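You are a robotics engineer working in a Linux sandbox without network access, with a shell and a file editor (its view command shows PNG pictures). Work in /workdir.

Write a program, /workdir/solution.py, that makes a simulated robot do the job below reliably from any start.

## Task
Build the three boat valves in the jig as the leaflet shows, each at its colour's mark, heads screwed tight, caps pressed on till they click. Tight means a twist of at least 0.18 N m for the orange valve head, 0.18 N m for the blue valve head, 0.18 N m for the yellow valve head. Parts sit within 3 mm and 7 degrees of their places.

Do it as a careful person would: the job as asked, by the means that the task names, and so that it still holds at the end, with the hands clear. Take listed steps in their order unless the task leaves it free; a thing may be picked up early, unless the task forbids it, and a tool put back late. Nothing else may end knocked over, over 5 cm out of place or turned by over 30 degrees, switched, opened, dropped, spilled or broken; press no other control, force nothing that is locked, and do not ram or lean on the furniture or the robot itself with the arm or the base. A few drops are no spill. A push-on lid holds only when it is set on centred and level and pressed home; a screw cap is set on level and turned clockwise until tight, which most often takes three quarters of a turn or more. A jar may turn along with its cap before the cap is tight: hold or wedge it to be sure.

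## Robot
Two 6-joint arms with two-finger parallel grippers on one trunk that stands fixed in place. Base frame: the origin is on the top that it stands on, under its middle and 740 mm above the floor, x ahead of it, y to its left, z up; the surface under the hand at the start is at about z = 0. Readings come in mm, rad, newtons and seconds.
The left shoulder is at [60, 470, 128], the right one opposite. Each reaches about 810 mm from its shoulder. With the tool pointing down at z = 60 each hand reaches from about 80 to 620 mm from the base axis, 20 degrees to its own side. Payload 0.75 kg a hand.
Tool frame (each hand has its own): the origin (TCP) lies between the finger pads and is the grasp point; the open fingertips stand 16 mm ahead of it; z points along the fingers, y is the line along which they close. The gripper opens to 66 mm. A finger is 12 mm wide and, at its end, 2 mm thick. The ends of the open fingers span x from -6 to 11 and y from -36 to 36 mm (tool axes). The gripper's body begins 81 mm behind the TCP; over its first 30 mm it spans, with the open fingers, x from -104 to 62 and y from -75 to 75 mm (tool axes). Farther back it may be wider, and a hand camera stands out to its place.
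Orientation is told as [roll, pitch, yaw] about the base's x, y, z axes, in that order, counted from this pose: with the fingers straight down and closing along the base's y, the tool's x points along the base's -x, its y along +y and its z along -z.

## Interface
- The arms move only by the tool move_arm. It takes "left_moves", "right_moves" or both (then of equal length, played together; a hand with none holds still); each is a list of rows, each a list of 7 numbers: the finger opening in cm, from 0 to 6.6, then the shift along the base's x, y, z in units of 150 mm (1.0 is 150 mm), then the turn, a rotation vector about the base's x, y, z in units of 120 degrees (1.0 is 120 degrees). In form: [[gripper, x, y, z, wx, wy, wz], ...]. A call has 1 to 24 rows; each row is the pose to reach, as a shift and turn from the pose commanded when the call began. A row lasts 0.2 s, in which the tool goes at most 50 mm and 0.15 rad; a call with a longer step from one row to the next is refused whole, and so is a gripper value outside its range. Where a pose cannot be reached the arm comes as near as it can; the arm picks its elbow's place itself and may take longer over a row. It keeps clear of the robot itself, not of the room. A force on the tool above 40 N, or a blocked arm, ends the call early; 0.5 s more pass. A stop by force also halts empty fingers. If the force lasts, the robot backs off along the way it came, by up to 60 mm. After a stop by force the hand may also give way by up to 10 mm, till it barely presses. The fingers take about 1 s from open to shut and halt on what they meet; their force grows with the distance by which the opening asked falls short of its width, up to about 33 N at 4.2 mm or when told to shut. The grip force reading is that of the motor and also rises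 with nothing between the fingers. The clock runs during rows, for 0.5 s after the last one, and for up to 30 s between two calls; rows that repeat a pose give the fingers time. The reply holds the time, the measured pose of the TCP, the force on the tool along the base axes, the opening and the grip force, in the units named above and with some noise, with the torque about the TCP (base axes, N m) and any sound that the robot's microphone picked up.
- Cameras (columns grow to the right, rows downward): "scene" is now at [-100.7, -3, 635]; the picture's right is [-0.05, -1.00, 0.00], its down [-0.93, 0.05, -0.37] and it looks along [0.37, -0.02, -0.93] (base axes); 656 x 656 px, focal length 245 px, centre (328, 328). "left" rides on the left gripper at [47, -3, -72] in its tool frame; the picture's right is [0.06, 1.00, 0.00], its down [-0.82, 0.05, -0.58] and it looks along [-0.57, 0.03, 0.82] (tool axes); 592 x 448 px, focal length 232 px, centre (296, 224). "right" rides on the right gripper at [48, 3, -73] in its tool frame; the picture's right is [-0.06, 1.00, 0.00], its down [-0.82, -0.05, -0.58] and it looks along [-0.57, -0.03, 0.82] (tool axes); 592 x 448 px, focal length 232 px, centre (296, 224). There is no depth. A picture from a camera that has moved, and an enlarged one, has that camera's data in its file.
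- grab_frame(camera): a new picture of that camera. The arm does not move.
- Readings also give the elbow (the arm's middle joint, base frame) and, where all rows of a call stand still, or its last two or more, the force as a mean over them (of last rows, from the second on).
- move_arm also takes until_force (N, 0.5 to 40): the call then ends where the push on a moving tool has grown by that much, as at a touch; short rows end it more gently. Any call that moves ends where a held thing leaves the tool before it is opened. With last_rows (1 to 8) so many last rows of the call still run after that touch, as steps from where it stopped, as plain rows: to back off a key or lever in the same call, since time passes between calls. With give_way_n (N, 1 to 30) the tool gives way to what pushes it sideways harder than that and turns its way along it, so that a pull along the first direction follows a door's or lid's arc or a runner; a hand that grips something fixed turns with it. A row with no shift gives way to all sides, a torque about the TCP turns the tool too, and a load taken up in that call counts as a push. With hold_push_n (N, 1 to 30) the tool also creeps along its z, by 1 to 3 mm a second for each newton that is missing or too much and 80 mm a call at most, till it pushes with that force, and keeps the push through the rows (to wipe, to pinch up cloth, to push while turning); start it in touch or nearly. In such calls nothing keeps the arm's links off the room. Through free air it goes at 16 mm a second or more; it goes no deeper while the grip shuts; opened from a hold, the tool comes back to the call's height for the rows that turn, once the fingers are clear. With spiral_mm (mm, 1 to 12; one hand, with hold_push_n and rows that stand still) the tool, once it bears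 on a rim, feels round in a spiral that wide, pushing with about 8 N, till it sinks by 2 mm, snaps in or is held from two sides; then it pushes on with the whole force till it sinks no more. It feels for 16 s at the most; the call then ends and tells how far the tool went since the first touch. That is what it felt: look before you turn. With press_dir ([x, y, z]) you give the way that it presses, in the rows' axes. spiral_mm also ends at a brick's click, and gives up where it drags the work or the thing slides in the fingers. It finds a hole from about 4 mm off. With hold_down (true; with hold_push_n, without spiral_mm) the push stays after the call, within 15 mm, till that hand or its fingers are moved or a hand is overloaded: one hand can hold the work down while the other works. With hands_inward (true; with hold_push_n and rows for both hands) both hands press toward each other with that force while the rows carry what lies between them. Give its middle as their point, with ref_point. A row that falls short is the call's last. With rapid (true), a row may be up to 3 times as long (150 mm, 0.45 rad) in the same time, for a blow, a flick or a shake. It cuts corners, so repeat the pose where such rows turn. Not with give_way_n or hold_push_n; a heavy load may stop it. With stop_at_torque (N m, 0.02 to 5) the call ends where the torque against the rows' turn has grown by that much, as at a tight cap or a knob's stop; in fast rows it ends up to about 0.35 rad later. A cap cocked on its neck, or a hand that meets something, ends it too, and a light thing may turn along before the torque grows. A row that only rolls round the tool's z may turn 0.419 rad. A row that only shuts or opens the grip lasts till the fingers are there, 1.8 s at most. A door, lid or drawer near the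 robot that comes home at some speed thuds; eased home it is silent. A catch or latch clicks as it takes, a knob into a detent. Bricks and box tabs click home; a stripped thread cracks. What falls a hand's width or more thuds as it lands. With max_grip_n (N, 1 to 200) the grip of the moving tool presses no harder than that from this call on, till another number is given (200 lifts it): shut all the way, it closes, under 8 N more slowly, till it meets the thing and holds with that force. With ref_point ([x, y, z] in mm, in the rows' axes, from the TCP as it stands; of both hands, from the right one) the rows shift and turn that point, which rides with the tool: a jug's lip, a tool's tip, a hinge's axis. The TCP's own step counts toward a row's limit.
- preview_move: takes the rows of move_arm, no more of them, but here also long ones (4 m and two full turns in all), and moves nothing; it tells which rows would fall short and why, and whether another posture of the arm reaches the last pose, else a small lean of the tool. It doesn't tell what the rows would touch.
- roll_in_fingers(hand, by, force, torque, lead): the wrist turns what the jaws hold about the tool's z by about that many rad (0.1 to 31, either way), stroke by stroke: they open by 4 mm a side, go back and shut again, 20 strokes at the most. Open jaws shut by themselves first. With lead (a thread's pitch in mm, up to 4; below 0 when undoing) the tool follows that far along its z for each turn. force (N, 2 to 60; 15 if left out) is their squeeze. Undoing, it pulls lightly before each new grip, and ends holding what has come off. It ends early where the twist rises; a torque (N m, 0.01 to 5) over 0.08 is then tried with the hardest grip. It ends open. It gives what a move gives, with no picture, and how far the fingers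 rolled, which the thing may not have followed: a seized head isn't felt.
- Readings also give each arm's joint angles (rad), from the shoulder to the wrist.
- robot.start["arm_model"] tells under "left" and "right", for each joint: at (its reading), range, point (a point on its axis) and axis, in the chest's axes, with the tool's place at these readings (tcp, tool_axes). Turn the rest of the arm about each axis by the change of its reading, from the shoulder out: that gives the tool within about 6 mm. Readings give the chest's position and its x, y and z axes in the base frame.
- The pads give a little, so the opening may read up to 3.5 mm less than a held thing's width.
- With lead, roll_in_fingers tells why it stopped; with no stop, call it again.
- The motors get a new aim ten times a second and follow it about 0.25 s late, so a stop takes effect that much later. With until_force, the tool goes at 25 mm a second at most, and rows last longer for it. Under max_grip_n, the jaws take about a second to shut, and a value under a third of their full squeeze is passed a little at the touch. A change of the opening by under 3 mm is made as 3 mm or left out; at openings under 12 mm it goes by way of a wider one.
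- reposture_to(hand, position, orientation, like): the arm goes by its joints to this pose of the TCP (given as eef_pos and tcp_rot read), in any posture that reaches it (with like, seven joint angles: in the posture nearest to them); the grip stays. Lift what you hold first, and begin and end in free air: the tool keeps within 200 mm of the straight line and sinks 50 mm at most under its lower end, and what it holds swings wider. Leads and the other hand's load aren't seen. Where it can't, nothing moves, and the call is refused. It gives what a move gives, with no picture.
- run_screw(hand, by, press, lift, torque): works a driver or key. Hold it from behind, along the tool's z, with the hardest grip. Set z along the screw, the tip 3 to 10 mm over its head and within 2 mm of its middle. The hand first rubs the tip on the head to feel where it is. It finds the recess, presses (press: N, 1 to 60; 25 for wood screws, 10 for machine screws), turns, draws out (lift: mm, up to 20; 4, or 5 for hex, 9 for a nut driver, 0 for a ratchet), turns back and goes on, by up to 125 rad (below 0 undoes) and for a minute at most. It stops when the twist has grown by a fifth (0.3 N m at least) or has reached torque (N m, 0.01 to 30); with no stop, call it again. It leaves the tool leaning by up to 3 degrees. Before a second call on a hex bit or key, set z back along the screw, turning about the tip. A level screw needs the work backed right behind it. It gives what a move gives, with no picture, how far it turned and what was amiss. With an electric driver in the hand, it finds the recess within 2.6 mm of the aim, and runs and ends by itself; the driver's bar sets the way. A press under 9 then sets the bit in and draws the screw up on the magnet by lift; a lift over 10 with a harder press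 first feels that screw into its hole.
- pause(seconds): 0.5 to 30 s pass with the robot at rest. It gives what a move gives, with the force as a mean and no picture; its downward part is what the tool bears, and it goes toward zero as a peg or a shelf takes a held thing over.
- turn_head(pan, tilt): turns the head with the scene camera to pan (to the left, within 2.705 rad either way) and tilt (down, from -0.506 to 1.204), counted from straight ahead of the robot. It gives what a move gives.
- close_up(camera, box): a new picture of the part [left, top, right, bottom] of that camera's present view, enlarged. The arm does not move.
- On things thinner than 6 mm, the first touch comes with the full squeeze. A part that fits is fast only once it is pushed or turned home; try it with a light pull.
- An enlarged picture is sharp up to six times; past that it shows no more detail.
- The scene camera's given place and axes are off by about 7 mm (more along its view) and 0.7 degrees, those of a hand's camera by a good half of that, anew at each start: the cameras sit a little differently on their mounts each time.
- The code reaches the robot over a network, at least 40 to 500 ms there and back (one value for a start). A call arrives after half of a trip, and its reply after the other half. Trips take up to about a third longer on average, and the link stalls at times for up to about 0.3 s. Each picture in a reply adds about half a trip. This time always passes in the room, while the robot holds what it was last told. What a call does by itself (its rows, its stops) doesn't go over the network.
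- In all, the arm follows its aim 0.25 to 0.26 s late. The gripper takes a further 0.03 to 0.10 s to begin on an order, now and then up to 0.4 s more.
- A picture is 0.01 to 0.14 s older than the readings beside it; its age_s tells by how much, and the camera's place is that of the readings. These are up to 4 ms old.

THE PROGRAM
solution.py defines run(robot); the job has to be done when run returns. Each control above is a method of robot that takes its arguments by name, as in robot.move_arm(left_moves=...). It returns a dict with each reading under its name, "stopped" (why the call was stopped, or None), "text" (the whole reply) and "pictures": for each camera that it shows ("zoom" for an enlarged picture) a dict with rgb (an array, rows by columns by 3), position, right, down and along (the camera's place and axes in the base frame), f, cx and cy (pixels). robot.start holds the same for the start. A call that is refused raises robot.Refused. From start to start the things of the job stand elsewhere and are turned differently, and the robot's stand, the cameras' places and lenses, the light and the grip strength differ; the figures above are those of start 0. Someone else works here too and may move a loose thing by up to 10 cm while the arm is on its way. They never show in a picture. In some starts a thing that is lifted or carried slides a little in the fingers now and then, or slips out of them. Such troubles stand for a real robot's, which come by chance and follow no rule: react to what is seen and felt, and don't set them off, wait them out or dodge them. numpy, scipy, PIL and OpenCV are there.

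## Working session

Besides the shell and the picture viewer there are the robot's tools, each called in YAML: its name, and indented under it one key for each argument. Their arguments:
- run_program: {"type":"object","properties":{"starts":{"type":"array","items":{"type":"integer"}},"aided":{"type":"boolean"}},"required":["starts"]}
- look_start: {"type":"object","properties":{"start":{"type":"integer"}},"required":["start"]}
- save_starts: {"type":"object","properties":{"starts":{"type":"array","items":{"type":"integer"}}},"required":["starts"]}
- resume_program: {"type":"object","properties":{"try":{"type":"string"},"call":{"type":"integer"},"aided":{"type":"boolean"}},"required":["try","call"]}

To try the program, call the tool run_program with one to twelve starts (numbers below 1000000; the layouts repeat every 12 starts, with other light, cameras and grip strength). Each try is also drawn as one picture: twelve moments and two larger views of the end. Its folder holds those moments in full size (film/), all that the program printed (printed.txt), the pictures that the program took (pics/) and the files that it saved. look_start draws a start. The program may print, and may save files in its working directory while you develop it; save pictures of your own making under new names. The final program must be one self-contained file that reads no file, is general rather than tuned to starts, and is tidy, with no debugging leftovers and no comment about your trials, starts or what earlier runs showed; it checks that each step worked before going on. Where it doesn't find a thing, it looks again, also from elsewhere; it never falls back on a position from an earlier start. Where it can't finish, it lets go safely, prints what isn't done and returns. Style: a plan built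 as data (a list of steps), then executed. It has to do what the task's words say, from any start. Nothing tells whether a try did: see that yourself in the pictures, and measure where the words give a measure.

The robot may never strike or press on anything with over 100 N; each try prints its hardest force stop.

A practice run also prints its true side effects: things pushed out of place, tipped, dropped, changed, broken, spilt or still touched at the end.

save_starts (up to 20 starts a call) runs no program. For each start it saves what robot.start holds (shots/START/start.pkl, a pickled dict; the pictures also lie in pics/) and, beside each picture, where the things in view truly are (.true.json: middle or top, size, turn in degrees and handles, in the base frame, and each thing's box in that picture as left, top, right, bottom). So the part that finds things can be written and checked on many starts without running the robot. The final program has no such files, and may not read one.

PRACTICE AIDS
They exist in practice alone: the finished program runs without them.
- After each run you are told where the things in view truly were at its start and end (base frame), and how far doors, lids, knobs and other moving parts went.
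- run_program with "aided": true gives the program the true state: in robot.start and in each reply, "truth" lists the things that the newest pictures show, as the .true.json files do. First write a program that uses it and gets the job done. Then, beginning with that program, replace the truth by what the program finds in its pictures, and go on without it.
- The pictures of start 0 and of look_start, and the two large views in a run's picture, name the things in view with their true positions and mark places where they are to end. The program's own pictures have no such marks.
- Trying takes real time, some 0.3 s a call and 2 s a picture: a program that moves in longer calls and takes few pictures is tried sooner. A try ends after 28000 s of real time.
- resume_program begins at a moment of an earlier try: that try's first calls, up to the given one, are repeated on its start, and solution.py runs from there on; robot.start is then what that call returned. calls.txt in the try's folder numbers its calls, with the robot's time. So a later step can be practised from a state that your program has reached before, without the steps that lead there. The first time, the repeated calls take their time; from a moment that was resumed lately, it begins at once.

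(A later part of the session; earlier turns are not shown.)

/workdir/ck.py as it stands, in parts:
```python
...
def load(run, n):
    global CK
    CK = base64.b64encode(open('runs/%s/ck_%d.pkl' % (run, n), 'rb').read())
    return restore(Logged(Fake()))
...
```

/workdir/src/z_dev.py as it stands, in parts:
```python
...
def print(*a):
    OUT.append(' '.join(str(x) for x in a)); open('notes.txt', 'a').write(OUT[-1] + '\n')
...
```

run_program:
  starts: [300,301,302,303,304,305,306,307,308,309,310,311]
  aided: false

```text
start 300: the program ran to its end; ended at 2173 s after 1226 calls; force stops 0; side effects: none; picture: runs/049_start300/film.png
truly, at the start (base frame, mm): orange valve base middle [385.0, 188.0, 17.0], turned -25.0 degrees; white poppet middle [172.0, 328.0, 13.0], turned 159.0 degrees; black seal middle [459.0, 332.0, 4.0], turned -30.0 degrees; blue valve base middle [271.0, 82.0, 17.0], turned -100.0 degrees; white poppet middle [537.0, 220.0, 13.0], turned -67.0 degrees; black seal middle [183.0, -89.0, 4.0], turned 14.0 degrees; yellow valve base middle [321.0, 298.0, 17.0], turned -136.0 degrees; white poppet middle [357.0, -106.0, 13.0], turned 150.0 degrees; black seal middle [446.0, 32.0, 4.0], turned 75.0 degrees; orange valve head middle [374.0, -223.0, 14.0], turned 15.0 degrees; orange dust cap middle [185.0, -406.0, 8.0], turned -57.0 degrees; blue valve head middle [95.0, -220.0, 14.0], turned -54.0 degrees; blue dust cap middle [365.0, -407.0, 8.0], turned 79.0 degrees; yellow valve head middle [416.0, -337.0, 14.0], turned 126.0 degrees; yellow dust cap middle [286.0, -435.0, 8.0], turned -5.0 degrees; leaflet middle [626.0, -37.0, 133.0], turned -87.0 degrees
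truly, at the end (base frame, mm): orange valve base middle [270.0, -5.0, 30.0], turned -91.0 degrees; black seal middle [271.0, -195.0, 35.0], turned -118.0 degrees; blue valve base middle [270.0, -100.0, 30.0], turned -91.0 degrees; black seal middle [269.0, -6.0, 35.0], turned 71.0 degrees; yellow valve base middle [270.0, -195.0, 30.0], turned 89.0 degrees; black seal middle [270.0, -100.0, 35.0], turned 115.0 degrees; orange valve head middle [270.0, -5.0, 53.0], turned 38.0 degrees; orange dust cap middle [270.0, -5.0, 63.0], turned -27.0 degrees; blue valve head middle [270.0, -100.0, 53.0], turned -77.0 degrees; blue dust cap middle [270.0, -100.0, 63.0], turned 125.0 degrees; yellow valve head middle [270.0, -195.0, 53.0], turned 149.0 degrees; yellow dust cap middle [270.0, -195.0, 63.0], turned 37.0 degrees
The yellow valve's base, attempt 1: the yellow base is not where it was
All three valves are built.

start 301: the program ran to its end; ended at 1860 s after 1216 calls; force stops 0; side effects: none; picture: runs/049_start301/film.png
truly, at the start (base frame, mm): orange valve base middle [181.0, 94.0, 17.0], turned 12.0 degrees; white poppet middle [413.0, 131.0, 13.0], turned -43.0 degrees; black seal middle [360.0, 285.0, 4.0], turned 55.0 degrees; blue valve base middle [532.0, 446.0, 17.0], turned 129.0 degrees; white poppet middle [431.0, 204.0, 13.0], turned -2.0 degrees; black seal middle [375.0, 47.0, 4.0], turned -4.0 degrees; yellow valve base middle [227.0, 264.0, 17.0], turned 141.0 degrees; white poppet middle [343.0, 401.0, 13.0], turned -50.0 degrees; black seal middle [265.0, 361.0, 4.0], turned -143.0 degrees; orange valve head middle [381.0, -145.0, 14.0], turned -168.0 degrees; orange dust cap middle [251.0, -276.0, 8.0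], turned 128.0 degrees; blue valve head middle [112.0, -260.0, 14.0], turned 113.0 degrees; blue dust cap middle [320.0, -331.0, 8.0], turned 118.0 degrees; yellow valve head middle [168.0, -182.0, 14.0], turned -100.0 degrees; yellow dust cap middle [159.0, -347.0, 8.0], turned -61.0 degrees; leaflet middle [630.0, -6.0, 133.0], turned -91.0 degrees
truly, at the end (base frame, mm): orange valve base middle [270.0, 94.0, 30.0], turned -90.0 degrees; black seal middle [270.0, 0.0, 35.0], turned 27.0 degrees; blue valve base middle [270.0, -1.0, 30.0], turned 90.0 degrees; black seal middle [269.0, -95.0, 35.0], turned 26.0 degrees; yellow valve base middle [270.0, -95.0, 30.0], turned 89.0 degrees; black seal middle [270.0, 95.0, 35.0], turned 172.0 degrees; orange valve head middle [270.0, 94.0, 53.0], turned 173.0 degrees; orange dust cap middle [270.0, 94.0, 63.0], turned 170.0 degrees; blue valve head middle [270.0, -1.0, 53.0], turned 122.0 degrees; blue dust cap middle [270.0, -1.0, 63.0], turned 163.0 degrees; yellow valve head middle [270.0, -95.0, 53.0], turned -116.0 degrees; yellow dust cap middle [270.0, -95.0, 63.0], turned -59.0 degrees
The yellow valve's poppet, attempt 1: the white poppet is not where it was
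The blue valve's head, attempt 1: the blue head has slid in the fingers
All three valves are built.

start 302: the program ran to its end; ended at 1678 s after 1257 calls; force stops 0; side effects: none; picture: runs/049_start302/film.png
truly, at the start (base frame, mm): orange valve base middle [382.0, 276.0, 17.0], turned -100.0 degrees; white poppet middle [399.0, 415.0, 13.0], turned 161.0 degrees; black seal middle [91.0, -32.0, 4.0], turned 149.0 degrees; blue valve base middle [383.0, -41.0, 17.0], turned -83.0 degrees; white poppet middle [234.0, 326.0, 13.0], turned -1.0 degrees; black seal middle [204.0, 265.0, 4.0], turned -75.0 degrees; yellow valve base middle [358.0, 77.0, 17.0], turned 100.0 degrees; white poppet middle [141.0, 133.0, 13.0], turned -99.0 degrees; black seal middle [203.0, 485.0, 4.0], turned 132.0 degrees; orange valve head middle [412.0, -150.0, 14.0], turned -31.0 degrees; orange dust cap middle [360.0, -398.0, 8.0], turned 108.0 degrees; blue valve head middle [191.0, -181.0, 14.0], turned 107.0 degrees; blue dust cap middle [587.0, -304.0, 8.0], turned 35.0 degrees; yellow valve head middle [420.0, -252.0, 14.0], turned -90.0 degrees; yellow dust cap middle [164.0, -334.0, 8.0], turned -152.0 degrees; leaflet middle [602.0, -10.0, 133.0], turned -84.0 degrees
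truly, at the end (base frame, mm): orange valve base middle [270.0, 95.0, 30.0], turned -91.0 degrees; black seal middle [271.0, -94.0, 35.0], turned 116.0 degrees; blue valve base middle [270.0, 0.0, 30.0], turned -91.0 degrees; black seal middle [270.0, 1.0, 35.0], turned -92.0 degrees; yellow valve base middle [271.0, -95.0, 30.0], turned 89.0 degrees; black seal middle [270.0, 95.0, 35.0], turned 11.0 degrees; orange valve head middle [270.0, 95.0, 53.0], turned -22.0 degrees; orange dust cap middle [270.0, 95.0, 63.0], turned -161.0 degrees; blue valve head middle [270.0, 0.0, 53.0], turned 102.0 degrees; blue dust cap middle [270.0, 0.0, 63.0], turned -178.0 degrees; yellow valve head middle [271.0, -95.0, 53.0], turned -68.0 degrees; yellow dust cap middle [271.0, -95.0, 63.0], turned -152.0 degrees
All three valves are built.

start 303: the program ran to its end; ended at 2262 s after 1349 calls; force stops 0; side effects: none; picture: runs/049_start303/film.png
truly, at the start (base frame, mm): orange valve base middle [135.0, -49.0, 17.0], turned -92.0 degrees; white poppet middle [420.0, 127.0, 13.0], turned 115.0 degrees; black seal middle [405.0, 200.0, 4.0], turned 0.0 degrees; blue valve base middle [229.0, 358.0, 17.0], turned 135.0 degrees; white poppet middle [333.0, 109.0, 13.0], turned 58.0 degrees; black seal middle [236.0, 209.0, 4.0], turned -28.0 degrees; yellow valve base middle [437.0, -1.0, 17.0], turned 25.0 degrees; white poppet middle [452.0, 341.0, 13.0], turned 42.0 degrees; black seal middle [386.0, 313.0, 4.0], turned -152.0 degrees; orange valve head middle [426.0, -218.0, 14.0], turned 78.0 degrees; orange dust cap middle [441.0, -449.0, 8.0], turned 41.0 degrees; blue valve head middle [194.0, -294.0, 14.0], turned -176.0 degrees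; blue dust cap middle [287.0, -297.0, 8.0], turned -94.0 degrees; yellow valve head middle [165.0, -199.0, 14.0], turned 71.0 degrees; yellow dust cap middle [227.0, -412.0, 8.0], turned 29.0 degrees; leaflet middle [619.0, -101.0, 133.0], turned -89.0 degrees
truly, at the end (base frame, mm): orange valve base middle [270.0, 45.0, 30.0], turned -90.0 degrees; black seal middle [270.0, -51.0, 35.0], turned -62.0 degrees; blue valve base middle [270.0, -50.0, 30.0], turned 90.0 degrees; black seal middle [270.0, 46.0, 35.0], turned -40.0 degrees; yellow valve base middle [271.0, -145.0, 30.0], turned 88.0 degrees; black seal middle [271.0, -145.0, 35.0], turned 132.0 degrees; orange valve head middle [270.0, 45.0, 53.0], turned 149.0 degrees; orange dust cap middle [270.0, 45.0, 63.0], turned 131.0 degrees; blue valve head middle [270.0, -50.0, 53.0], turned 179.0 degrees; blue dust cap middle [270.0, -50.0, 63.0], turned -80.0 degrees; yellow valve head middle [271.0, -145.0, 53.0], turned 66.0 degrees; yellow dust cap middle [271.0, -145.0, 63.0], turned 75.0 degrees
The blue valve's head, attempt 1: the blue head is not where it was
All three valves are built.

start 304: the program ran to its end; ended at 1854 s after 1312 calls; force stops 0; side effects: none; picture: runs/049_start304/film.png
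truly, at the start (base frame, mm): orange valve base middle [442.0, 187.0, 17.0], turned -1.0 degrees; white poppet middle [110.0, 292.0, 13.0], turned 70.0 degrees; black seal middle [174.0, 85.0, 4.0], turned 11.0 degrees; blue valve base middle [358.0, -36.0, 17.0], turned 179.0 degrees; white poppet middle [278.0, 323.0, 13.0], turned 178.0 degrees; black seal middle [447.0, 286.0, 4.0], turned -169.0 degrees; yellow valve base middle [200.0, 486.0, 17.0], turned -115.0 degrees; white poppet middle [440.0, 83.0, 13.0], turned 108.0 degrees; black seal middle [559.0, 421.0, 4.0], turned -139.0 degrees; orange valve head middle [380.0, -122.0, 14.0], turned -73.0 degrees; orange dust cap middle [322.0, -267.0, 8.0], turned 89.0 degrees; blue valve head middle [90.0, -72.0, 14.0], turned 66.0 degrees; blue dust cap middle [482.0, -224.0, 8.0], turned 145.0 degrees; yellow valve head middle [187.0, -21.0, 14.0], turned -11.0 degrees; yellow dust cap middle [200.0, -188.0, 8.0], turned -134.0 degrees; leaflet middle [605.0, 51.0, 133.0], turned -88.0 degrees
truly, at the end (base frame, mm): orange valve base middle [270.0, 145.0, 30.0], turned 89.0 degrees; black seal middle [270.0, 146.0, 35.0], turned 23.0 degrees; blue valve base middle [271.0, 50.0, 30.0], turned 89.0 degrees; black seal middle [270.0, 50.0, 35.0], turned -142.0 degrees; yellow valve base middle [270.0, -45.0, 30.0], turned 90.0 degrees; white poppet middle [271.0, -45.0, 46.0], turned 92.0 degrees; black seal middle [270.0, -45.0, 35.0], turned 127.0 degrees; orange valve head middle [270.0, 145.0, 53.0], turned -19.0 degrees; orange dust cap middle [270.0, 145.0, 63.0], turned 149.0 degrees; blue valve head middle [271.0, 50.0, 53.0], turned 103.0 degrees; blue dust cap middle [271.0, 50.0, 63.0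], turned -80.0 degrees; yellow valve head middle [270.0, -45.0, 53.0], turned 43.0 degrees; yellow dust cap middle [270.0, -45.0, 63.0], turned -134.0 degrees
The orange valve's head, attempt 1: the orange head is not where it was
All three valves are built.

start 305: the program ran to its end; ended at 1818 s after 1208 calls; force stops 0; side effects: none; picture: runs/049_start305/film.png
truly, at the start (base frame, mm): orange valve base middle [351.0, 259.0, 17.0], turned -23.0 degrees; white poppet middle [454.0, 484.0, 13.0], turned -180.0 degrees; black seal middle [233.0, 236.0, 4.0], turned 144.0 degrees; blue valve base middle [370.0, -78.0, 17.0], turned 69.0 degrees; white poppet middle [187.0, 90.0, 13.0], turned 92.0 degrees; black seal middle [406.0, 120.0, 4.0], turned 22.0 degrees; yellow valve base middle [122.0, 6.0, 17.0], turned 98.0 degrees; white poppet middle [210.0, 168.0, 13.0], turned 119.0 degrees; black seal middle [494.0, 340.0, 4.0], turned 39.0 degrees; orange valve head middle [412.0, -170.0, 14.0], turned 41.0 degrees; orange dust cap middle [369.0, -313.0, 8.0], turned -34.0 degrees; blue valve head middle [34.0, -94.0, 14.0], turned -65.0 degrees; blue dust cap middle [487.0, -258.0, 8.0], turned -134.0 degrees; yellow valve head middle [284.0, -197.0, 14.0], turned -83.0 degrees; yellow dust cap middle [220.0, -275.0, 8.0], turned -89.0 degrees; leaflet middle [602.0, 1.0, 133.0], turned -91.0 degrees
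truly, at the end (base frame, mm): orange valve base middle [271.0, 94.0, 30.0], turned -90.0 degrees; black seal middle [271.0, 95.0, 35.0], turned 143.0 degrees; blue valve base middle [271.0, 0.0, 30.0], turned 89.0 degrees; black seal middle [271.0, -1.0, 35.0], turned 7.0 degrees; yellow valve base middle [270.0, -95.0, 30.0], turned 89.0 degrees; black seal middle [271.0, -95.0, 35.0], turned -50.0 degrees; orange valve head middle [271.0, 94.0, 53.0], turned 35.0 degrees; orange dust cap middle [271.0, 94.0, 63.0], turned 25.0 degrees; blue valve head middle [271.0, 0.0, 53.0], turned 20.0 degrees; blue dust cap middle [271.0, 0.0, 63.0], turned 16.0 degrees; yellow valve head middle [270.0, -95.0, 53.0], turned -88.0 degrees; yellow dust cap middle [270.0, -95.0, 63.0], turned -75.0 degrees
The blue valve's head, attempt 1: the right hand was stopped: stopped in row 4 (right hand): the held thing left the tool; the commanded pose is now the measured one
All three valves are built.

start 306: the program ran to its end; ended at 1739 s after 1243 calls; force stops 0; side effects: none; picture: runs/049_start306/film.png
truly, at the start (base frame, mm): orange valve base middle [162.0, -8.0, 17.0], turned 168.0 degrees; white poppet middle [93.0, 50.0, 13.0], turned -37.0 degrees; black seal middle [218.0, 313.0, 4.0], turned 16.0 degrees; blue valve base middle [363.0, 84.0, 17.0], turned -155.0 degrees; white poppet middle [444.0, 42.0, 13.0], turned -129.0 degrees; black seal middle [290.0, 469.0, 4.0], turned -115.0 degrees; yellow valve base middle [157.0, 227.0, 17.0], turned 176.0 degrees; white poppet middle [489.0, 325.0, 13.0], turned -138.0 degrees; black seal middle [429.0, 366.0, 4.0], turned -92.0 degrees; orange valve head middle [397.0, -51.0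, 14.0], turned 42.0 degrees; orange dust cap middle [279.0, -303.0, 8.0], turned -80.0 degrees; blue valve head middle [77.0, -120.0, 14.0], turned -69.0 degrees; blue dust cap middle [463.0, -301.0, 8.0], turned 121.0 degrees; yellow valve head middle [216.0, -262.0, 14.0], turned -88.0 degrees; yellow dust cap middle [365.0, -341.0, 8.0], turned 101.0 degrees; leaflet middle [621.0, 26.0, 133.0], turned -93.0 degrees
truly, at the end (base frame, mm): orange valve base middle [270.0, 95.0, 30.0], turned -91.0 degrees; black seal middle [269.0, 95.0, 35.0], turned 2.0 degrees; blue valve base middle [270.0, 0.0, 30.0], turned -91.0 degrees; black seal middle [269.0, 0.0, 35.0], turned 171.0 degrees; yellow valve base middle [271.0, -95.0, 30.0], turned 90.0 degrees; black seal middle [270.0, -95.0, 35.0], turned -169.0 degrees; orange valve head middle [270.0, 95.0, 53.0], turned 79.0 degrees; orange dust cap middle [270.0, 95.0, 63.0], turned -15.0 degrees; blue valve head middle [270.0, 0.0, 53.0], turned -74.0 degrees; blue dust cap middle [270.0, 0.0, 63.0], turned 167.0 degrees; yellow valve head middle [271.0, -95.0, 53.0], turned -94.0 degrees; yellow dust cap middle [271.0, -95.0, 63.0], turned 133.0 degrees
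The orange valve's head, attempt 1: the orange head has slid in the fingers
The orange valve's cap, attempt 1: the orange cap is not where it was
All three valves are built.

start 307: the program ran to its end; ended at 1687 s after 1149 calls; force stops 0; side effects: none; picture: runs/049_start307/film.png
truly, at the start (base frame, mm): orange valve base middle [465.0, 202.0, 17.0], turned 104.0 degrees; white poppet middle [394.0, 267.0, 13.0], turned 176.0 degrees; black seal middle [590.0, 259.0, 4.0], turned -115.0 degrees; blue valve base middle [151.0, -105.0, 17.0], turned 109.0 degrees; white poppet middle [428.0, -89.0, 13.0], turned -126.0 degrees; black seal middle [169.0, 337.0, 4.0], turned -160.0 degrees; yellow valve base middle [197.0, 187.0, 17.0], turned -59.0 degrees; white poppet middle [295.0, 113.0, 13.0], turned 125.0 degrees; black seal middle [374.0, 89.0, 4.0], turned -24.0 degrees; orange valve head middle [404.0, -208.0, 14.0], turned -113.0 degrees; orange dust cap middle [245.0, -441.0, 8.0], turned 107.0 degrees; blue valve head middle [157.0, -220.0, 14.0], turned 117.0 degrees; blue dust cap middle [261.0, -560.0, 8.0], turned 130.0 degrees; yellow valve head middle [350.0, -335.0, 14.0], turned -7.0 degrees; yellow dust cap middle [129.0, -307.0, 8.0], turned 101.0 degrees; leaflet middle [609.0, -76.0, 133.0], turned -90.0 degrees
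truly, at the end (base frame, mm): orange valve base middle [270.0, -6.0, 30.0], turned 90.0 degrees; white poppet middle [270.0, -195.0, 46.0], turned 99.0 degrees; black seal middle [270.0, -195.0, 35.0], turned -70.0 degrees; blue valve base middle [270.0, -100.0, 30.0], turned 89.0 degrees; white poppet middle [270.0, -5.0, 46.0], turned -154.0 degrees; black seal middle [270.0, -101.0, 35.0], turned 154.0 degrees; yellow valve base middle [271.0, -195.0, 30.0], turned -92.0 degrees; white poppet middle [270.0, -101.0, 46.0], turned 165.0 degrees; black seal middle [270.0, -5.0, 35.0], turned -35.0 degrees; orange valve head middle [270.0, -6.0, 53.0], turned -90.0 degrees; orange dust cap middle [270.0, -6.0, 63.0], turned 152.0 degrees; blue valve head middle [270.0, -100.0, 53.0], turned 96.0 degrees; blue dust cap middle [270.0, -100.0, 63.0], turned -135.0 degrees; yellow valve head middle [271.0, -195.0, 53.0], turned 1.0 degrees; yellow dust cap middle [271.0, -195.0, 63.0], turned 87.0 degrees
All three valves are built.

start 308: the program ran to its end; ended at 1634 s after 1217 calls; force stops 0; side effects: none; picture: runs/049_start308/film.png
truly, at the start (base frame, mm): orange valve base middle [381.0, 403.0, 17.0], turned 173.0 degrees; white poppet middle [296.0, 124.0, 13.0], turned -118.0 degrees; black seal middle [-43.0, 215.0, 4.0], turned -61.0 degrees; blue valve base middle [146.0, 114.0, 17.0], turned 141.0 degrees; white poppet middle [140.0, 243.0, 13.0], turned 97.0 degrees; black seal middle [225.0, 415.0, 4.0], turned 92.0 degrees; yellow valve base middle [307.0, -88.0, 17.0], turned 176.0 degrees; white poppet middle [201.0, 343.0, 13.0], turned -19.0 degrees; black seal middle [413.0, 213.0, 4.0], turned 21.0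 degrees; orange valve head middle [323.0, -263.0, 14.0], turned -159.0 degrees; orange dust cap middle [193.0, -502.0, 8.0], turned -56.0 degrees; blue valve head middle [58.0, -265.0, 14.0], turned -152.0 degrees; blue dust cap middle [228.0, -321.0, 8.0], turned -101.0 degrees; yellow valve head middle [142.0, -308.0, 14.0], turned -103.0 degrees; yellow dust cap middle [190.0, -384.0, 8.0], turned -4.0 degrees; leaflet middle [508.0, -144.0, 133.0], turned -82.0 degrees
truly, at the end (base frame, mm): orange valve base middle [170.0, -6.0, 30.0], turned 90.0 degrees; white poppet middle [169.0, -5.0, 46.0], turned -134.0 degrees; black seal middle [169.0, -6.0, 35.0], turned -152.0 degrees; blue valve base middle [170.0, -101.0, 30.0], turned 90.0 degrees; white poppet middle [170.0, -101.0, 46.0], turned 112.0 degrees; black seal middle [169.0, -196.0, 35.0], turned 46.0 degrees; yellow valve base middle [170.0, -195.0, 30.0], turned -91.0 degrees; white poppet middle [170.0, -194.0, 46.0], turned -26.0 degrees; black seal middle [171.0, -100.0, 35.0], turned 25.0 degrees; orange valve head middle [170.0, -6.0, 53.0], turned -135.0 degrees; orange dust cap middle [170.0, -6.0, 63.0], turned 35.0 degrees; blue valve head middle [170.0, -101.0, 53.0], turned -171.0 degrees; blue dust cap middle [170.0, -101.0, 63.0], turned -72.0 degrees; yellow valve head middle [170.0, -195.0, 53.0], turned -97.0 degrees; yellow dust cap middle [170.0, -195.0, 63.0], turned 40.0 degrees; leaflet middle [508.0, -144.0, 133.0], turned -82.0 degrees
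All three valves are built.

start 309: the program ran to its end; ended at 1957 s after 1227 calls; force stops 0; side effects: none; picture: runs/049_start309/film.png
truly, at the start (base frame, mm): orange valve base middle [273.0, 141.0, 17.0], turned -171.0 degrees; white poppet middle [365.0, 204.0, 13.0], turned -171.0 degrees; black seal middle [457.0, 443.0, 4.0], turned 38.0 degrees; blue valve base middle [365.0, -66.0, 17.0], turned 117.0 degrees; white poppet middle [375.0, 258.0, 13.0], turned -154.0 degrees; black seal middle [149.0, 7.0, 4.0], turned 58.0 degrees; yellow valve base middle [175.0, 172.0, 17.0], turned 174.0 degrees; white poppet middle [299.0, 252.0, 13.0], turned 130.0 degrees; black seal middle [411.0, 355.0, 4.0], turned -121.0 degrees; orange valve head middle [392.0, -300.0, 14.0], turned -8.0 degrees; orange dust cap middle [247.0, -364.0, 8.0], turned 71.0 degrees; blue valve head middle [183.0, -174.0, 14.0], turned 69.0 degrees; blue dust cap middle [320.0, -390.0, 8.0], turned 111.0 degrees; yellow valve head middle [388.0, -155.0, 14.0], turned 118.0 degrees; yellow dust cap middle [63.0, -209.0, 8.0], turned 72.0 degrees; leaflet middle [586.0, -137.0, 133.0], turned -98.0 degrees
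truly, at the end (base frame, mm): orange valve base middle [271.0, 45.0, 30.0], turned -91.0 degrees; black seal middle [270.0, -145.0, 35.0], turned -75.0 degrees; blue valve base middle [270.0, -50.0, 30.0], turned 90.0 degrees; black seal middle [270.0, -49.0, 35.0], turned 41.0 degrees; yellow valve base middle [270.0, -145.0, 30.0], turned 89.0 degrees; black seal middle [270.0, 46.0, 35.0], turned -169.0 degrees; orange valve head middle [271.0, 45.0, 53.0], turned 2.0 degrees; orange dust cap middle [271.0, 45.0, 63.0], turned 132.0 degrees; blue valve head middle [270.0, -50.0, 53.0], turned 122.0 degrees; blue dust cap middle [270.0, -50.0, 63.0], turned 155.0 degrees; yellow valve head middle [270.0, -145.0, 53.0], turned 112.0 degrees; yellow dust cap middle [270.0, -145.0, 63.0], turned 43.0 degrees; leaflet middle [586.0, -137.0, 133.0], turned -98.0 degrees
The yellow valve's seal, attempt 1: the left hand was stopped: stopped in row 10 (left hand): the held thing left the tool; the commanded pose is now the measured one
All three valves are built.

start 310: the program ran to its end; ended at 2088 s after 1360 calls; force stops 0; side effects: none; picture: runs/049_start310/film.png
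truly, at the start (base frame, mm): orange valve base middle [566.0, 274.0, 17.0], turned -59.0 degrees; white poppet middle [260.0, 398.0, 13.0], turned 147.0 degrees; black seal middle [157.0, 343.0, 4.0], turned 152.0 degrees; blue valve base middle [360.0, 9.0, 17.0], turned 117.0 degrees; white poppet middle [146.0, 6.0, 13.0], turned 65.0 degrees; black seal middle [72.0, 234.0, 4.0], turned 23.0 degrees; yellow valve base middle [282.0, 150.0, 17.0], turned 65.0 degrees; white poppet middle [199.0, 128.0, 13.0], turned 31.0 degrees; black seal middle [405.0, 480.0, 4.0], turned -105.0 degrees; orange valve head middle [390.0, -140.0, 14.0], turned -179.0 degrees; orange dust cap middle [313.0, -414.0, 8.0], turned -6.0 degrees; blue valve head middle [46.0, -229.0, 14.0], turned 133.0 degrees; blue dust cap middle [377.0, -320.0, 8.0], turned 37.0 degrees; yellow valve head middle [281.0, -245.0, 14.0], turned 105.0 degrees; yellow dust cap middle [214.0, -415.0, 8.0], turned -96.0 degrees; leaflet middle [602.0, -31.0, 133.0], turned -81.0 degrees
truly, at the end (base frame, mm): orange valve base middle [270.0, 45.0, 30.0], turned 89.0 degrees; black seal middle [270.0, 45.0, 35.0], turned 153.0 degrees; blue valve base middle [270.0, -51.0, 30.0], turned 90.0 degrees; black seal middle [270.0, -51.0, 35.0], turned -38.0 degrees; yellow valve base middle [270.0, -145.0, 30.0], turned -91.0 degrees; black seal middle [270.0, -146.0, 35.0], turned 151.0 degrees; orange valve head middle [270.0, 45.0, 53.0], turned -142.0 degrees; orange dust cap middle [270.0, 45.0, 63.0], turned 69.0 degrees; blue valve head middle [270.0, -51.0, 53.0], turned 100.0 degrees; blue dust cap middle [270.0, -51.0, 63.0], turned 73.0 degrees; yellow valve head middle [270.0, -145.0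, 53.0], turned 100.0 degrees; yellow dust cap middle [270.0, -145.0, 63.0], turned -49.0 degrees
The yellow valve's base, attempt 1: the fingers missed the yellow base
The orange valve's poppet, attempt 1: the white poppet has slid in the fingers
All three valves are built.

start 311: the program ran to its end; ended at 1752 s after 1224 calls; force stops 0; side effects: none; picture: runs/049_start311/film.png
truly, at the start (base frame, mm): orange valve base middle [127.0, 47.0, 17.0], turned -125.0 degrees; white poppet middle [421.0, 204.0, 13.0], turned -28.0 degrees; black seal middle [442.0, 363.0, 4.0], turned 101.0 degrees; blue valve base middle [358.0, 120.0, 17.0], turned 101.0 degrees; white poppet middle [302.0, 227.0, 13.0], turned -67.0 degrees; black seal middle [587.0, 336.0, 4.0], turned 11.0 degrees; yellow valve base middle [155.0, 155.0, 17.0], turned 85.0 degrees; white poppet middle [443.0, 436.0, 13.0], turned 69.0 degrees; black seal middle [182.0, 378.0, 4.0], turned -120.0 degrees; orange valve head middle [367.0, -102.0, 14.0], turned -158.0 degrees; orange dust cap middle [289.0, -195.0, 8.0], turned 70.0 degrees; blue valve head middle [106.0, -271.0, 14.0], turned -114.0 degrees; blue dust cap middle [427.0, -237.0, 8.0], turned -61.0 degrees; yellow valve head middle [208.0, -178.0, 14.0], turned -114.0 degrees; yellow dust cap middle [226.0, -338.0, 8.0], turned 134.0 degrees; leaflet middle [629.0, 53.0, 133.0], turned -91.0 degrees
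truly, at the end (base frame, mm): orange valve base middle [271.0, 95.0, 30.0], turned -91.0 degrees; black seal middle [270.0, 0.0, 35.0], turned 39.0 degrees; blue valve base middle [271.0, 0.0, 30.0], turned 89.0 degrees; black seal middle [269.0, -96.0, 35.0], turned 85.0 degrees; yellow valve base middle [269.0, -95.0, 30.0], turned 90.0 degrees; black seal middle [271.0, 95.0, 35.0], turned -137.0 degrees; orange valve head middle [271.0, 95.0, 53.0], turned -179.0 degrees; orange dust cap middle [271.0, 95.0, 63.0], turned 104.0 degrees; blue valve head middle [271.0, 0.0, 53.0], turned -136.0 degrees; blue dust cap middle [271.0, 0.0, 64.0], turned -30.0 degrees; yellow valve head middle [269.0, -95.0, 53.0], turned -118.0 degrees; yellow dust cap middle [269.0, -95.0, 63.0], turned 164.0 degrees
All three valves are built.
```

```bash
cd /workdir && cmp solution.py old/solution_049.py && echo same; python3 - <<'E'
import pickle, glob, numpy as np
for run, name in (('045_start212', 'yellow'), ('045_start219', 'yellow'), ('045_start219', 'blue')):
    L = pickle.load(open(f'runs/{run}/log.pkl', 'rb'))
    print('==', run, name); prev = None
    for e in L:
        r = e['reply']; T = r.get('truth') or []
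        cap = [t for t in T if t['name'] == name + ' dust cap']; head = [t for t in T if t['name'] == name + ' valve head']
        if cap and head and np.hypot(*(np.array(cap[0]['centre'][:2]) - head[0]['centre'][:2])) < 6 and cap[0]['centre'][2] < 68:
            row = (cap[0]['centre'], cap[0]['tilt'], cap[0]['foot_top_z'], head[0]['centre'], head[0]['foot_top_z'], head[0]['tilt'], r.get('heard'))
            if row != prev: print(e['n'], row, r.get('right_contact_force'), r.get('right_grip_width'))
            prev = row
E
```

```text
same
== 045_start212 yellow
1256 ([170.0, -194.0, 66.0], 0, [58.0, 75.0], [170.0, -194.0, 53.0], [39.0, 66.0], 0, None) [0.1, 0.6, 2.5] 34.4
1257 ([170.0, -194.0, 65.0], 0, [56.0, 73.0], [170.0, -194.0, 53.0], [39.0, 66.0], 0, None) [0.0, 0.8, 1.4] 34.4
1258 ([170.0, -194.0, 64.0], 0, [56.0, 72.0], [170.0, -194.0, 53.0], [39.0, 66.0], 0, None) [-1.3, -1.2, 8.2] 34.4
1259 ([170.0, -195.0, 64.0], 0, [56.0, 72.0], [170.0, -194.0, 53.0], [39.0, 66.0], 0, None) [-0.1, -1.7, 11.7] 34.4
1262 ([170.0, -195.0, 64.0], 0, [56.0, 72.0], [170.0, -194.0, 53.0], [39.0, 66.0], 0, 'snap') [0.6, 0.8, -0.1] 43.4
1263 ([170.0, -195.0, 64.0], 0, [56.0, 72.0], [170.0, -194.0, 53.0], [39.0, 66.0], 0, None) [-0.4, -0.2, -2.1] 43.4
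== 045_start219 yellow
1276 ([271.0, -145.0, 66.0], 0, [58.0, 74.0], [271.0, -145.0, 53.0], [39.0, 66.0], 0, None) [-0.7, -0.4, 1.6] 33.8
1277 ([271.0, -145.0, 64.0], 0, [56.0, 72.0], [271.0, -145.0, 53.0], [39.0, 66.0], 0, None) [0.1, -0.3, 4.7] 33.8
1278 ([271.0, -144.0, 64.0], 0, [56.0, 72.0], [271.0, -145.0, 53.0], [39.0, 66.0], 0, None) [0.4, 0.2, 11.9] 33.8
1281 ([271.0, -145.0, 64.0], 0, [56.0, 72.0], [271.0, -145.0, 53.0], [39.0, 66.0], 0, 'snap') [-1.9, -1.7, -0.9] 42.8
1282 ([271.0, -145.0, 64.0], 0, [56.0, 72.0], [271.0, -145.0, 53.0], [39.0, 66.0], 0, None) [0.9, 0.9, -3.0] 42.8
== 045_start219 blue
1223 ([271.0, -50.0, 66.0], 0, [57.0, 74.0], [271.0, -50.0, 53.0], [39.0, 66.0], 0, None) [-0.1, 0.1, 1.6] 34.0
1224 ([270.0, -50.0, 64.0], 0, [56.0, 72.0], [271.0, -50.0, 53.0], [39.0, 66.0], 0, None) [-0.1, 1.0, 5.0] 34.0
1225 ([271.0, -49.0, 64.0], 0, [56.0, 72.0], [271.0, -50.0, 53.0], [39.0, 66.0], 0, None) [1.5, 1.6, 12.1] 34.0
1228 ([271.0, -50.0, 64.0], 0, [56.0, 72.0], [271.0, -50.0, 53.0], [39.0, 66.0], 0, None) [0.2, 0.7, 1.4] 43.0
1238 ([271.0, -49.0, 64.0], 0, [56.0, 72.0], [271.0, -50.0, 53.0], [39.0, 66.0], 0, None) [0.8, 0.8, 9.2] 14.7
1242 ([271.0, -50.0, 64.0], 0, [56.0, 72.0], [271.0, -50.0, 53.0], [39.0, 66.0], 0, None) [-1.5, -2.0, 10.8] 14.6
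1244 ([270.0, -50.0, 64.0], 0, [56.0, 72.0], [271.0, -50.0, 53.0], [39.0, 66.0], 0, None) [-2.0, -3.0, 15.5] 14.6
1246 ([271.0, -50.0, 63.0], 0, [55.0, 71.0], [271.0, -50.0, 53.0], [39.0, 66.0], 0, 'snap') [1.0, 2.0, 19.8] 14.4
1247 ([271.0, -50.0, 63.0], 0, [55.0, 71.0], [271.0, -50.0, 53.0], [39.0, 66.0], 0, None) [-0.8, -2.3, 5.2] 14.4
1248 ([270.0, -50.0, 63.0], 0, [55.0, 71.0], [270.0, -50.0, 53.0], [39.0, 66.0], 0, None) [0.9, 1.2, -1.8] 14.0
1281 ([270.0, -50.0, 63.0], 0, [55.0, 71.0], [270.0, -50.0, 53.0], [39.0, 66.0], 0, 'snap') [-1.9, -1.7, -0.9] 42.8
1282 ([270.0, -50.0, 63.0], 0, [55.0, 71.0], [270.0, -50.0, 53.0], [39.0, 66.0], 0, None) [0.9, 0.9, -3.0] 42.8
```

View /workdir/runs/049_start311/film.png

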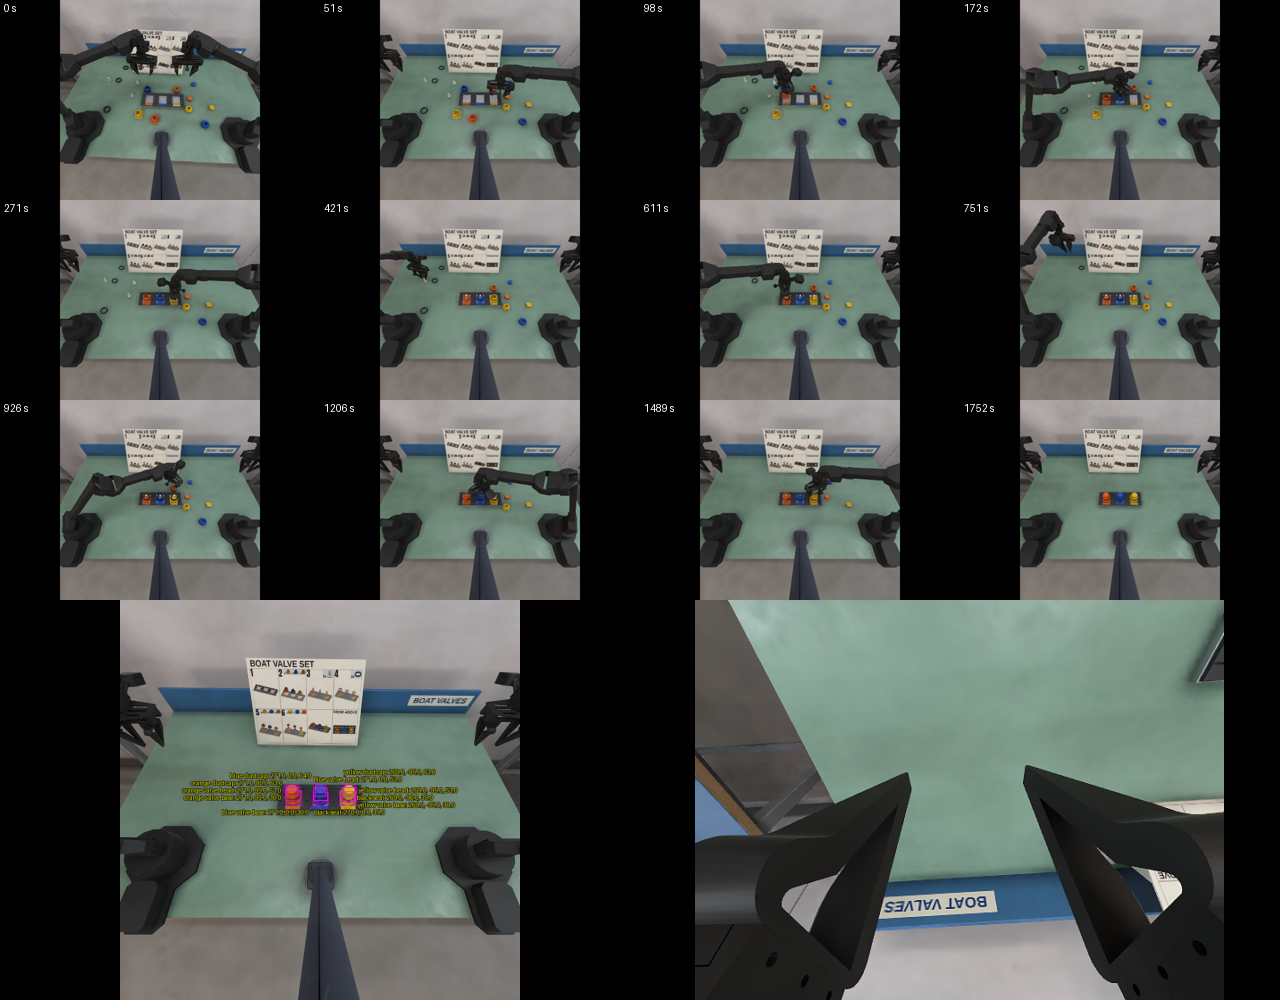

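```bash
cd /workdir && cmp solution.py old/solution_049.py && echo same; grep -n "def set_on" -A75 src/f_work.py; grep -n "def press_cap" -A60 src/f_work.py
```

```text
same
387:    def set_on(self, arm, colour, fussy):
388-        """Sets the held part on its valve, or a base into its pocket. When fussy, it will not
389-        do so with a part that has slid in the fingers."""
390-        part, kind, setting = arm.part, arm.part.kind, SETTINGS[arm.part.kind]
391-        entry, yaws = lifted(self.room.pocket(colour), ENTRY[kind]), (0, np.pi) if kind == "base" else TURNS
392-        options = [(0, entry @ upright(0, 0, 0, yaw) @ inverse(arm.held)) for yaw in yaws]
393-        over = self.choose_anew(arm, options, opening_for(kind), self.room.built[colour], hover=28 + SAG)
394-        if over is None:
395-            raise Trouble(f"there is no room to set the {part} on")
396-        self.hover(arm, over, 16)
397-        shot = self.hand_shot(arm)
398-        if self.measure_held(shot, arm) > (1.2 if fussy else 5):
399-            raise Trouble(f"the {part} has slid in the fingers")
400-        foot = self.measure_valve(shot, colour)
401-        spin = yaw_of(inverse(foot) @ part.pose)
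402-        foot = foot @ upright(0, 0, 0, spin - wrap(spin, np.pi) if kind == "base" else spin)
403-
404-        def tool(height):
405-            return foot @ frame((0, 0, height)) @ inverse(arm.held)
406-        arm.land(tool(ENTRY[kind] + setting.above), setting.within)
407-        arm.clicked, lowest = False, REST[kind] - 1
408-        if kind in ("poppet", "seal"):      # the fingertips have to stay above the neck
409-            lowest = max(lowest, NECK_TOP + 1.2 - carry(inverse(arm.held), (PAD_MIDDLE, 0, TIP_AHEAD))[2])
410-        left = arm.press(tool(lowest), setting.push, setting.step)
411-        note("set", part, left)
412-        if left > setting.short:
413-            raise Trouble(f"the {part} does not go into place")
414-        self.let_go(arm, lifted(self.room.pocket(colour), REST[kind]), 8)
415-        self.room.built[colour].append(part)
416-        part.seated = kind == "cap" and arm.clicked
417-
418-    def hover_empty(self, arm, colour, tool, opening):
419-        """Brings the empty hand to 20 mm over a pose that is given from a valve's foot."""
420-        self.make_way_for(arm)
421-        arm.opening = opening
422-        goal = frame(self.room.pocket(colour)[:3, 3]) @ tool
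423-        posture = arm.posture_for(lifted(goal, 32))
424-        if posture is None or apart(arm.tool, goal) > 40:
425-            self.hover(arm, goal, 20)
426-        else:
427-            arm.follow([posture])
428-            arm.slide(lifted(goal, 20), rests=2)
429-
430-    def centre(self, arm, colour):
431-        """Grips a valve round its foot from two sides, which straightens a base or a seal that hangs askew."""
432-        square = yaw_of(self.calibration.jig)
433-        for offset in (-45 * DEG, 45 * DEG):
434-            yaw = self.across(arm, colour) + offset
435-            yaw -= wrap(yaw - square, np.pi / 2)
436-            self.hover_empty(arm, colour, tips_at(NECK_TOP + 6, yaw), OPEN)
437-            foot = self.measure_pocket(self.hand_shot(arm), colour)
438-            arm.land(frame(foot[:3, 3]) @ tips_at(14, yaw), 1.2)
439-            arm.grip(0.0, 10)
440-            note("centre", arm.width, stack(foot[:3, 3]))
441-            empty = arm.width < 20
442-            arm.grip(OPEN)
443-            note("centred", arm.width, stack(foot[:3, 3]))
444-            arm.rise(55)
445-            if empty:
446-                self.lost = self.room.built[colour][0]
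447-                self.room.built[colour].clear()
448-                raise Missing(f"the {colour} valve's pocket is empty")
449-
450-    def inspect(self, arm, colour, part):
451-        """Looks at a part of a valve from where the hand is, and from other sides before it is given up.
452-        Returns the valve's foot and the part's pose over it, both in the base frame's axes."""
453-        pocket, foot = self.room.pocket(colour), None
454-        for attempt in range(5):
455-            if attempt == 3:
456-                self.centre(arm, colour)
457-            if attempt or apart(arm.tool, pocket) > 40:
458-                top = ENTRY[part.kind] + HEIGHT[part.kind]
459-                self.hover_empty(arm, colour, tips_at(top, self.across(arm, colour) + (attempt + 1) % 3 - 1), 50)
460-            shot = self.hand_shot(arm)
461-            try:
462-                foot = self.measure_valve(shot, colour)
513:    def press_cap(self, arm, colour, cap):
514-        """Presses on the cap with both fingertips till it clicks."""
515-        yaw = self.across(arm, colour)
516-        self.hover_empty(arm, colour, tips_at(REST["cap"] + HEIGHT["cap"], yaw), 14.0)
517-        foot, lid = self.inspect(arm, colour, cap)
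518-        if cap.seated:
519-            return
520-        foot = foot @ frame((*lid[:2, 3], 0))
521-        arm.slide(foot @ tips_at(lid[2, 3] + HEIGHT["cap"] + 7, yaw), pace=4)
522-        arm.clicked = False
523-        arm.press(foot @ tips_at(SEAT["cap"] + HEIGHT["cap"] - 4, yaw), HOME_PUSH, 2.0, till_click=True)
524-        note("pushed", cap, arm.clicked)
525-        arm.rise(25)
526-        cap.seated = arm.clicked
527-        if not cap.seated:
528-            raise Trouble(f"the {cap} does not click")
529-
530-    def screw_head(self, arm, colour, head):
531-        """Turns the head clockwise, stroke by stroke, till it is tight. The hand bears down meanwhile,
532-        which keeps the base in its pocket. A hand that is thrown off centre takes a new grip to tighten."""
533-        tips, idle, snug = HOLDS["head"].tips, [], False
534-        start = tips_at(REST["head"] + tips + 10, self.across(arm, colour), 0)
535-        self.hover_empty(arm, colour, start, opening_for("head"))
536-        for _ in range(8):
537-            arm.roll(-WRIST_RANGE - arm.clockwise * arm.joints[5])
538-            foot, top = self.inspect(arm, colour, head)
539-            arm.land(foot @ tips_at(max(top[2, 3], SEAT["head"]) + tips + 1, yaw_of(arm.tool), 0), 1.2)
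540-            start = arm.joints[5]  # dev
541-            snug, tight = snug or self.run_down(arm, idle), False
542-            if snug and apart(arm.tool, foot) < 3:
543-                snug, tight = False, self.tighten(arm, np.median(idle or [0.07]))
544-            note("stroke", abs(arm.joints[5] - start), arm.tool[:3, 3] - foot[:3, 3], arm.reading("torque"), force(arm))
545-            arm.grip(opening_for("head"))
546-            arm.rise(25)
547-            head.seated = tight and self.inspect(arm, colour, head)[1][2, 3] < SEAT["head"] + 2.5
548-            if head.seated:
549-                return
550-        raise Trouble(f"the {head} does not screw down tight")
551-
552-    @staticmethod
553-    def run_down(arm, idle):
554-        """One stroke with a light grip. Returns whether the head resists; if not, notes the idle twist."""
555-        arm.grip(0.0, 15)
556-        try:
557-            arm.roll(2 * WRIST_RANGE - 0.4, 0.13, SCREW_PUSH, stop_at_torque=0.12)
558-        except Stopped:
559-            return True
560-        idle.append(arm.reading("torque")[2])
561-        return False
562-
563-    @staticmethod
564-    def tighten(arm, idle):
565-        """Winds the wrist up against the head with the hardest grip. Returns whether the twist was reached."""
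566-        arm.grip(0.0)
567-        width, twist = arm.width, 0.0
568-        for _ in range(24):
569-            arm.roll(0.04 if twist < 0.1 else 0.02, push=SCREW_PUSH)
570-            note("tighten %.3f %.2f %.2f %.1f" % (arm.aim[5] - arm.joints[5], arm.reading("torque")[2], idle, arm.width), arm.tool[:3, 3], force(arm))
571-            twist = arm.reading("torque")[2] - idle
572-            if twist > TWIST or arm.width < width - 0.8 or arm.clockwise * arm.joints[5] > WRIST_RANGE + 0.3:
573-                break
```

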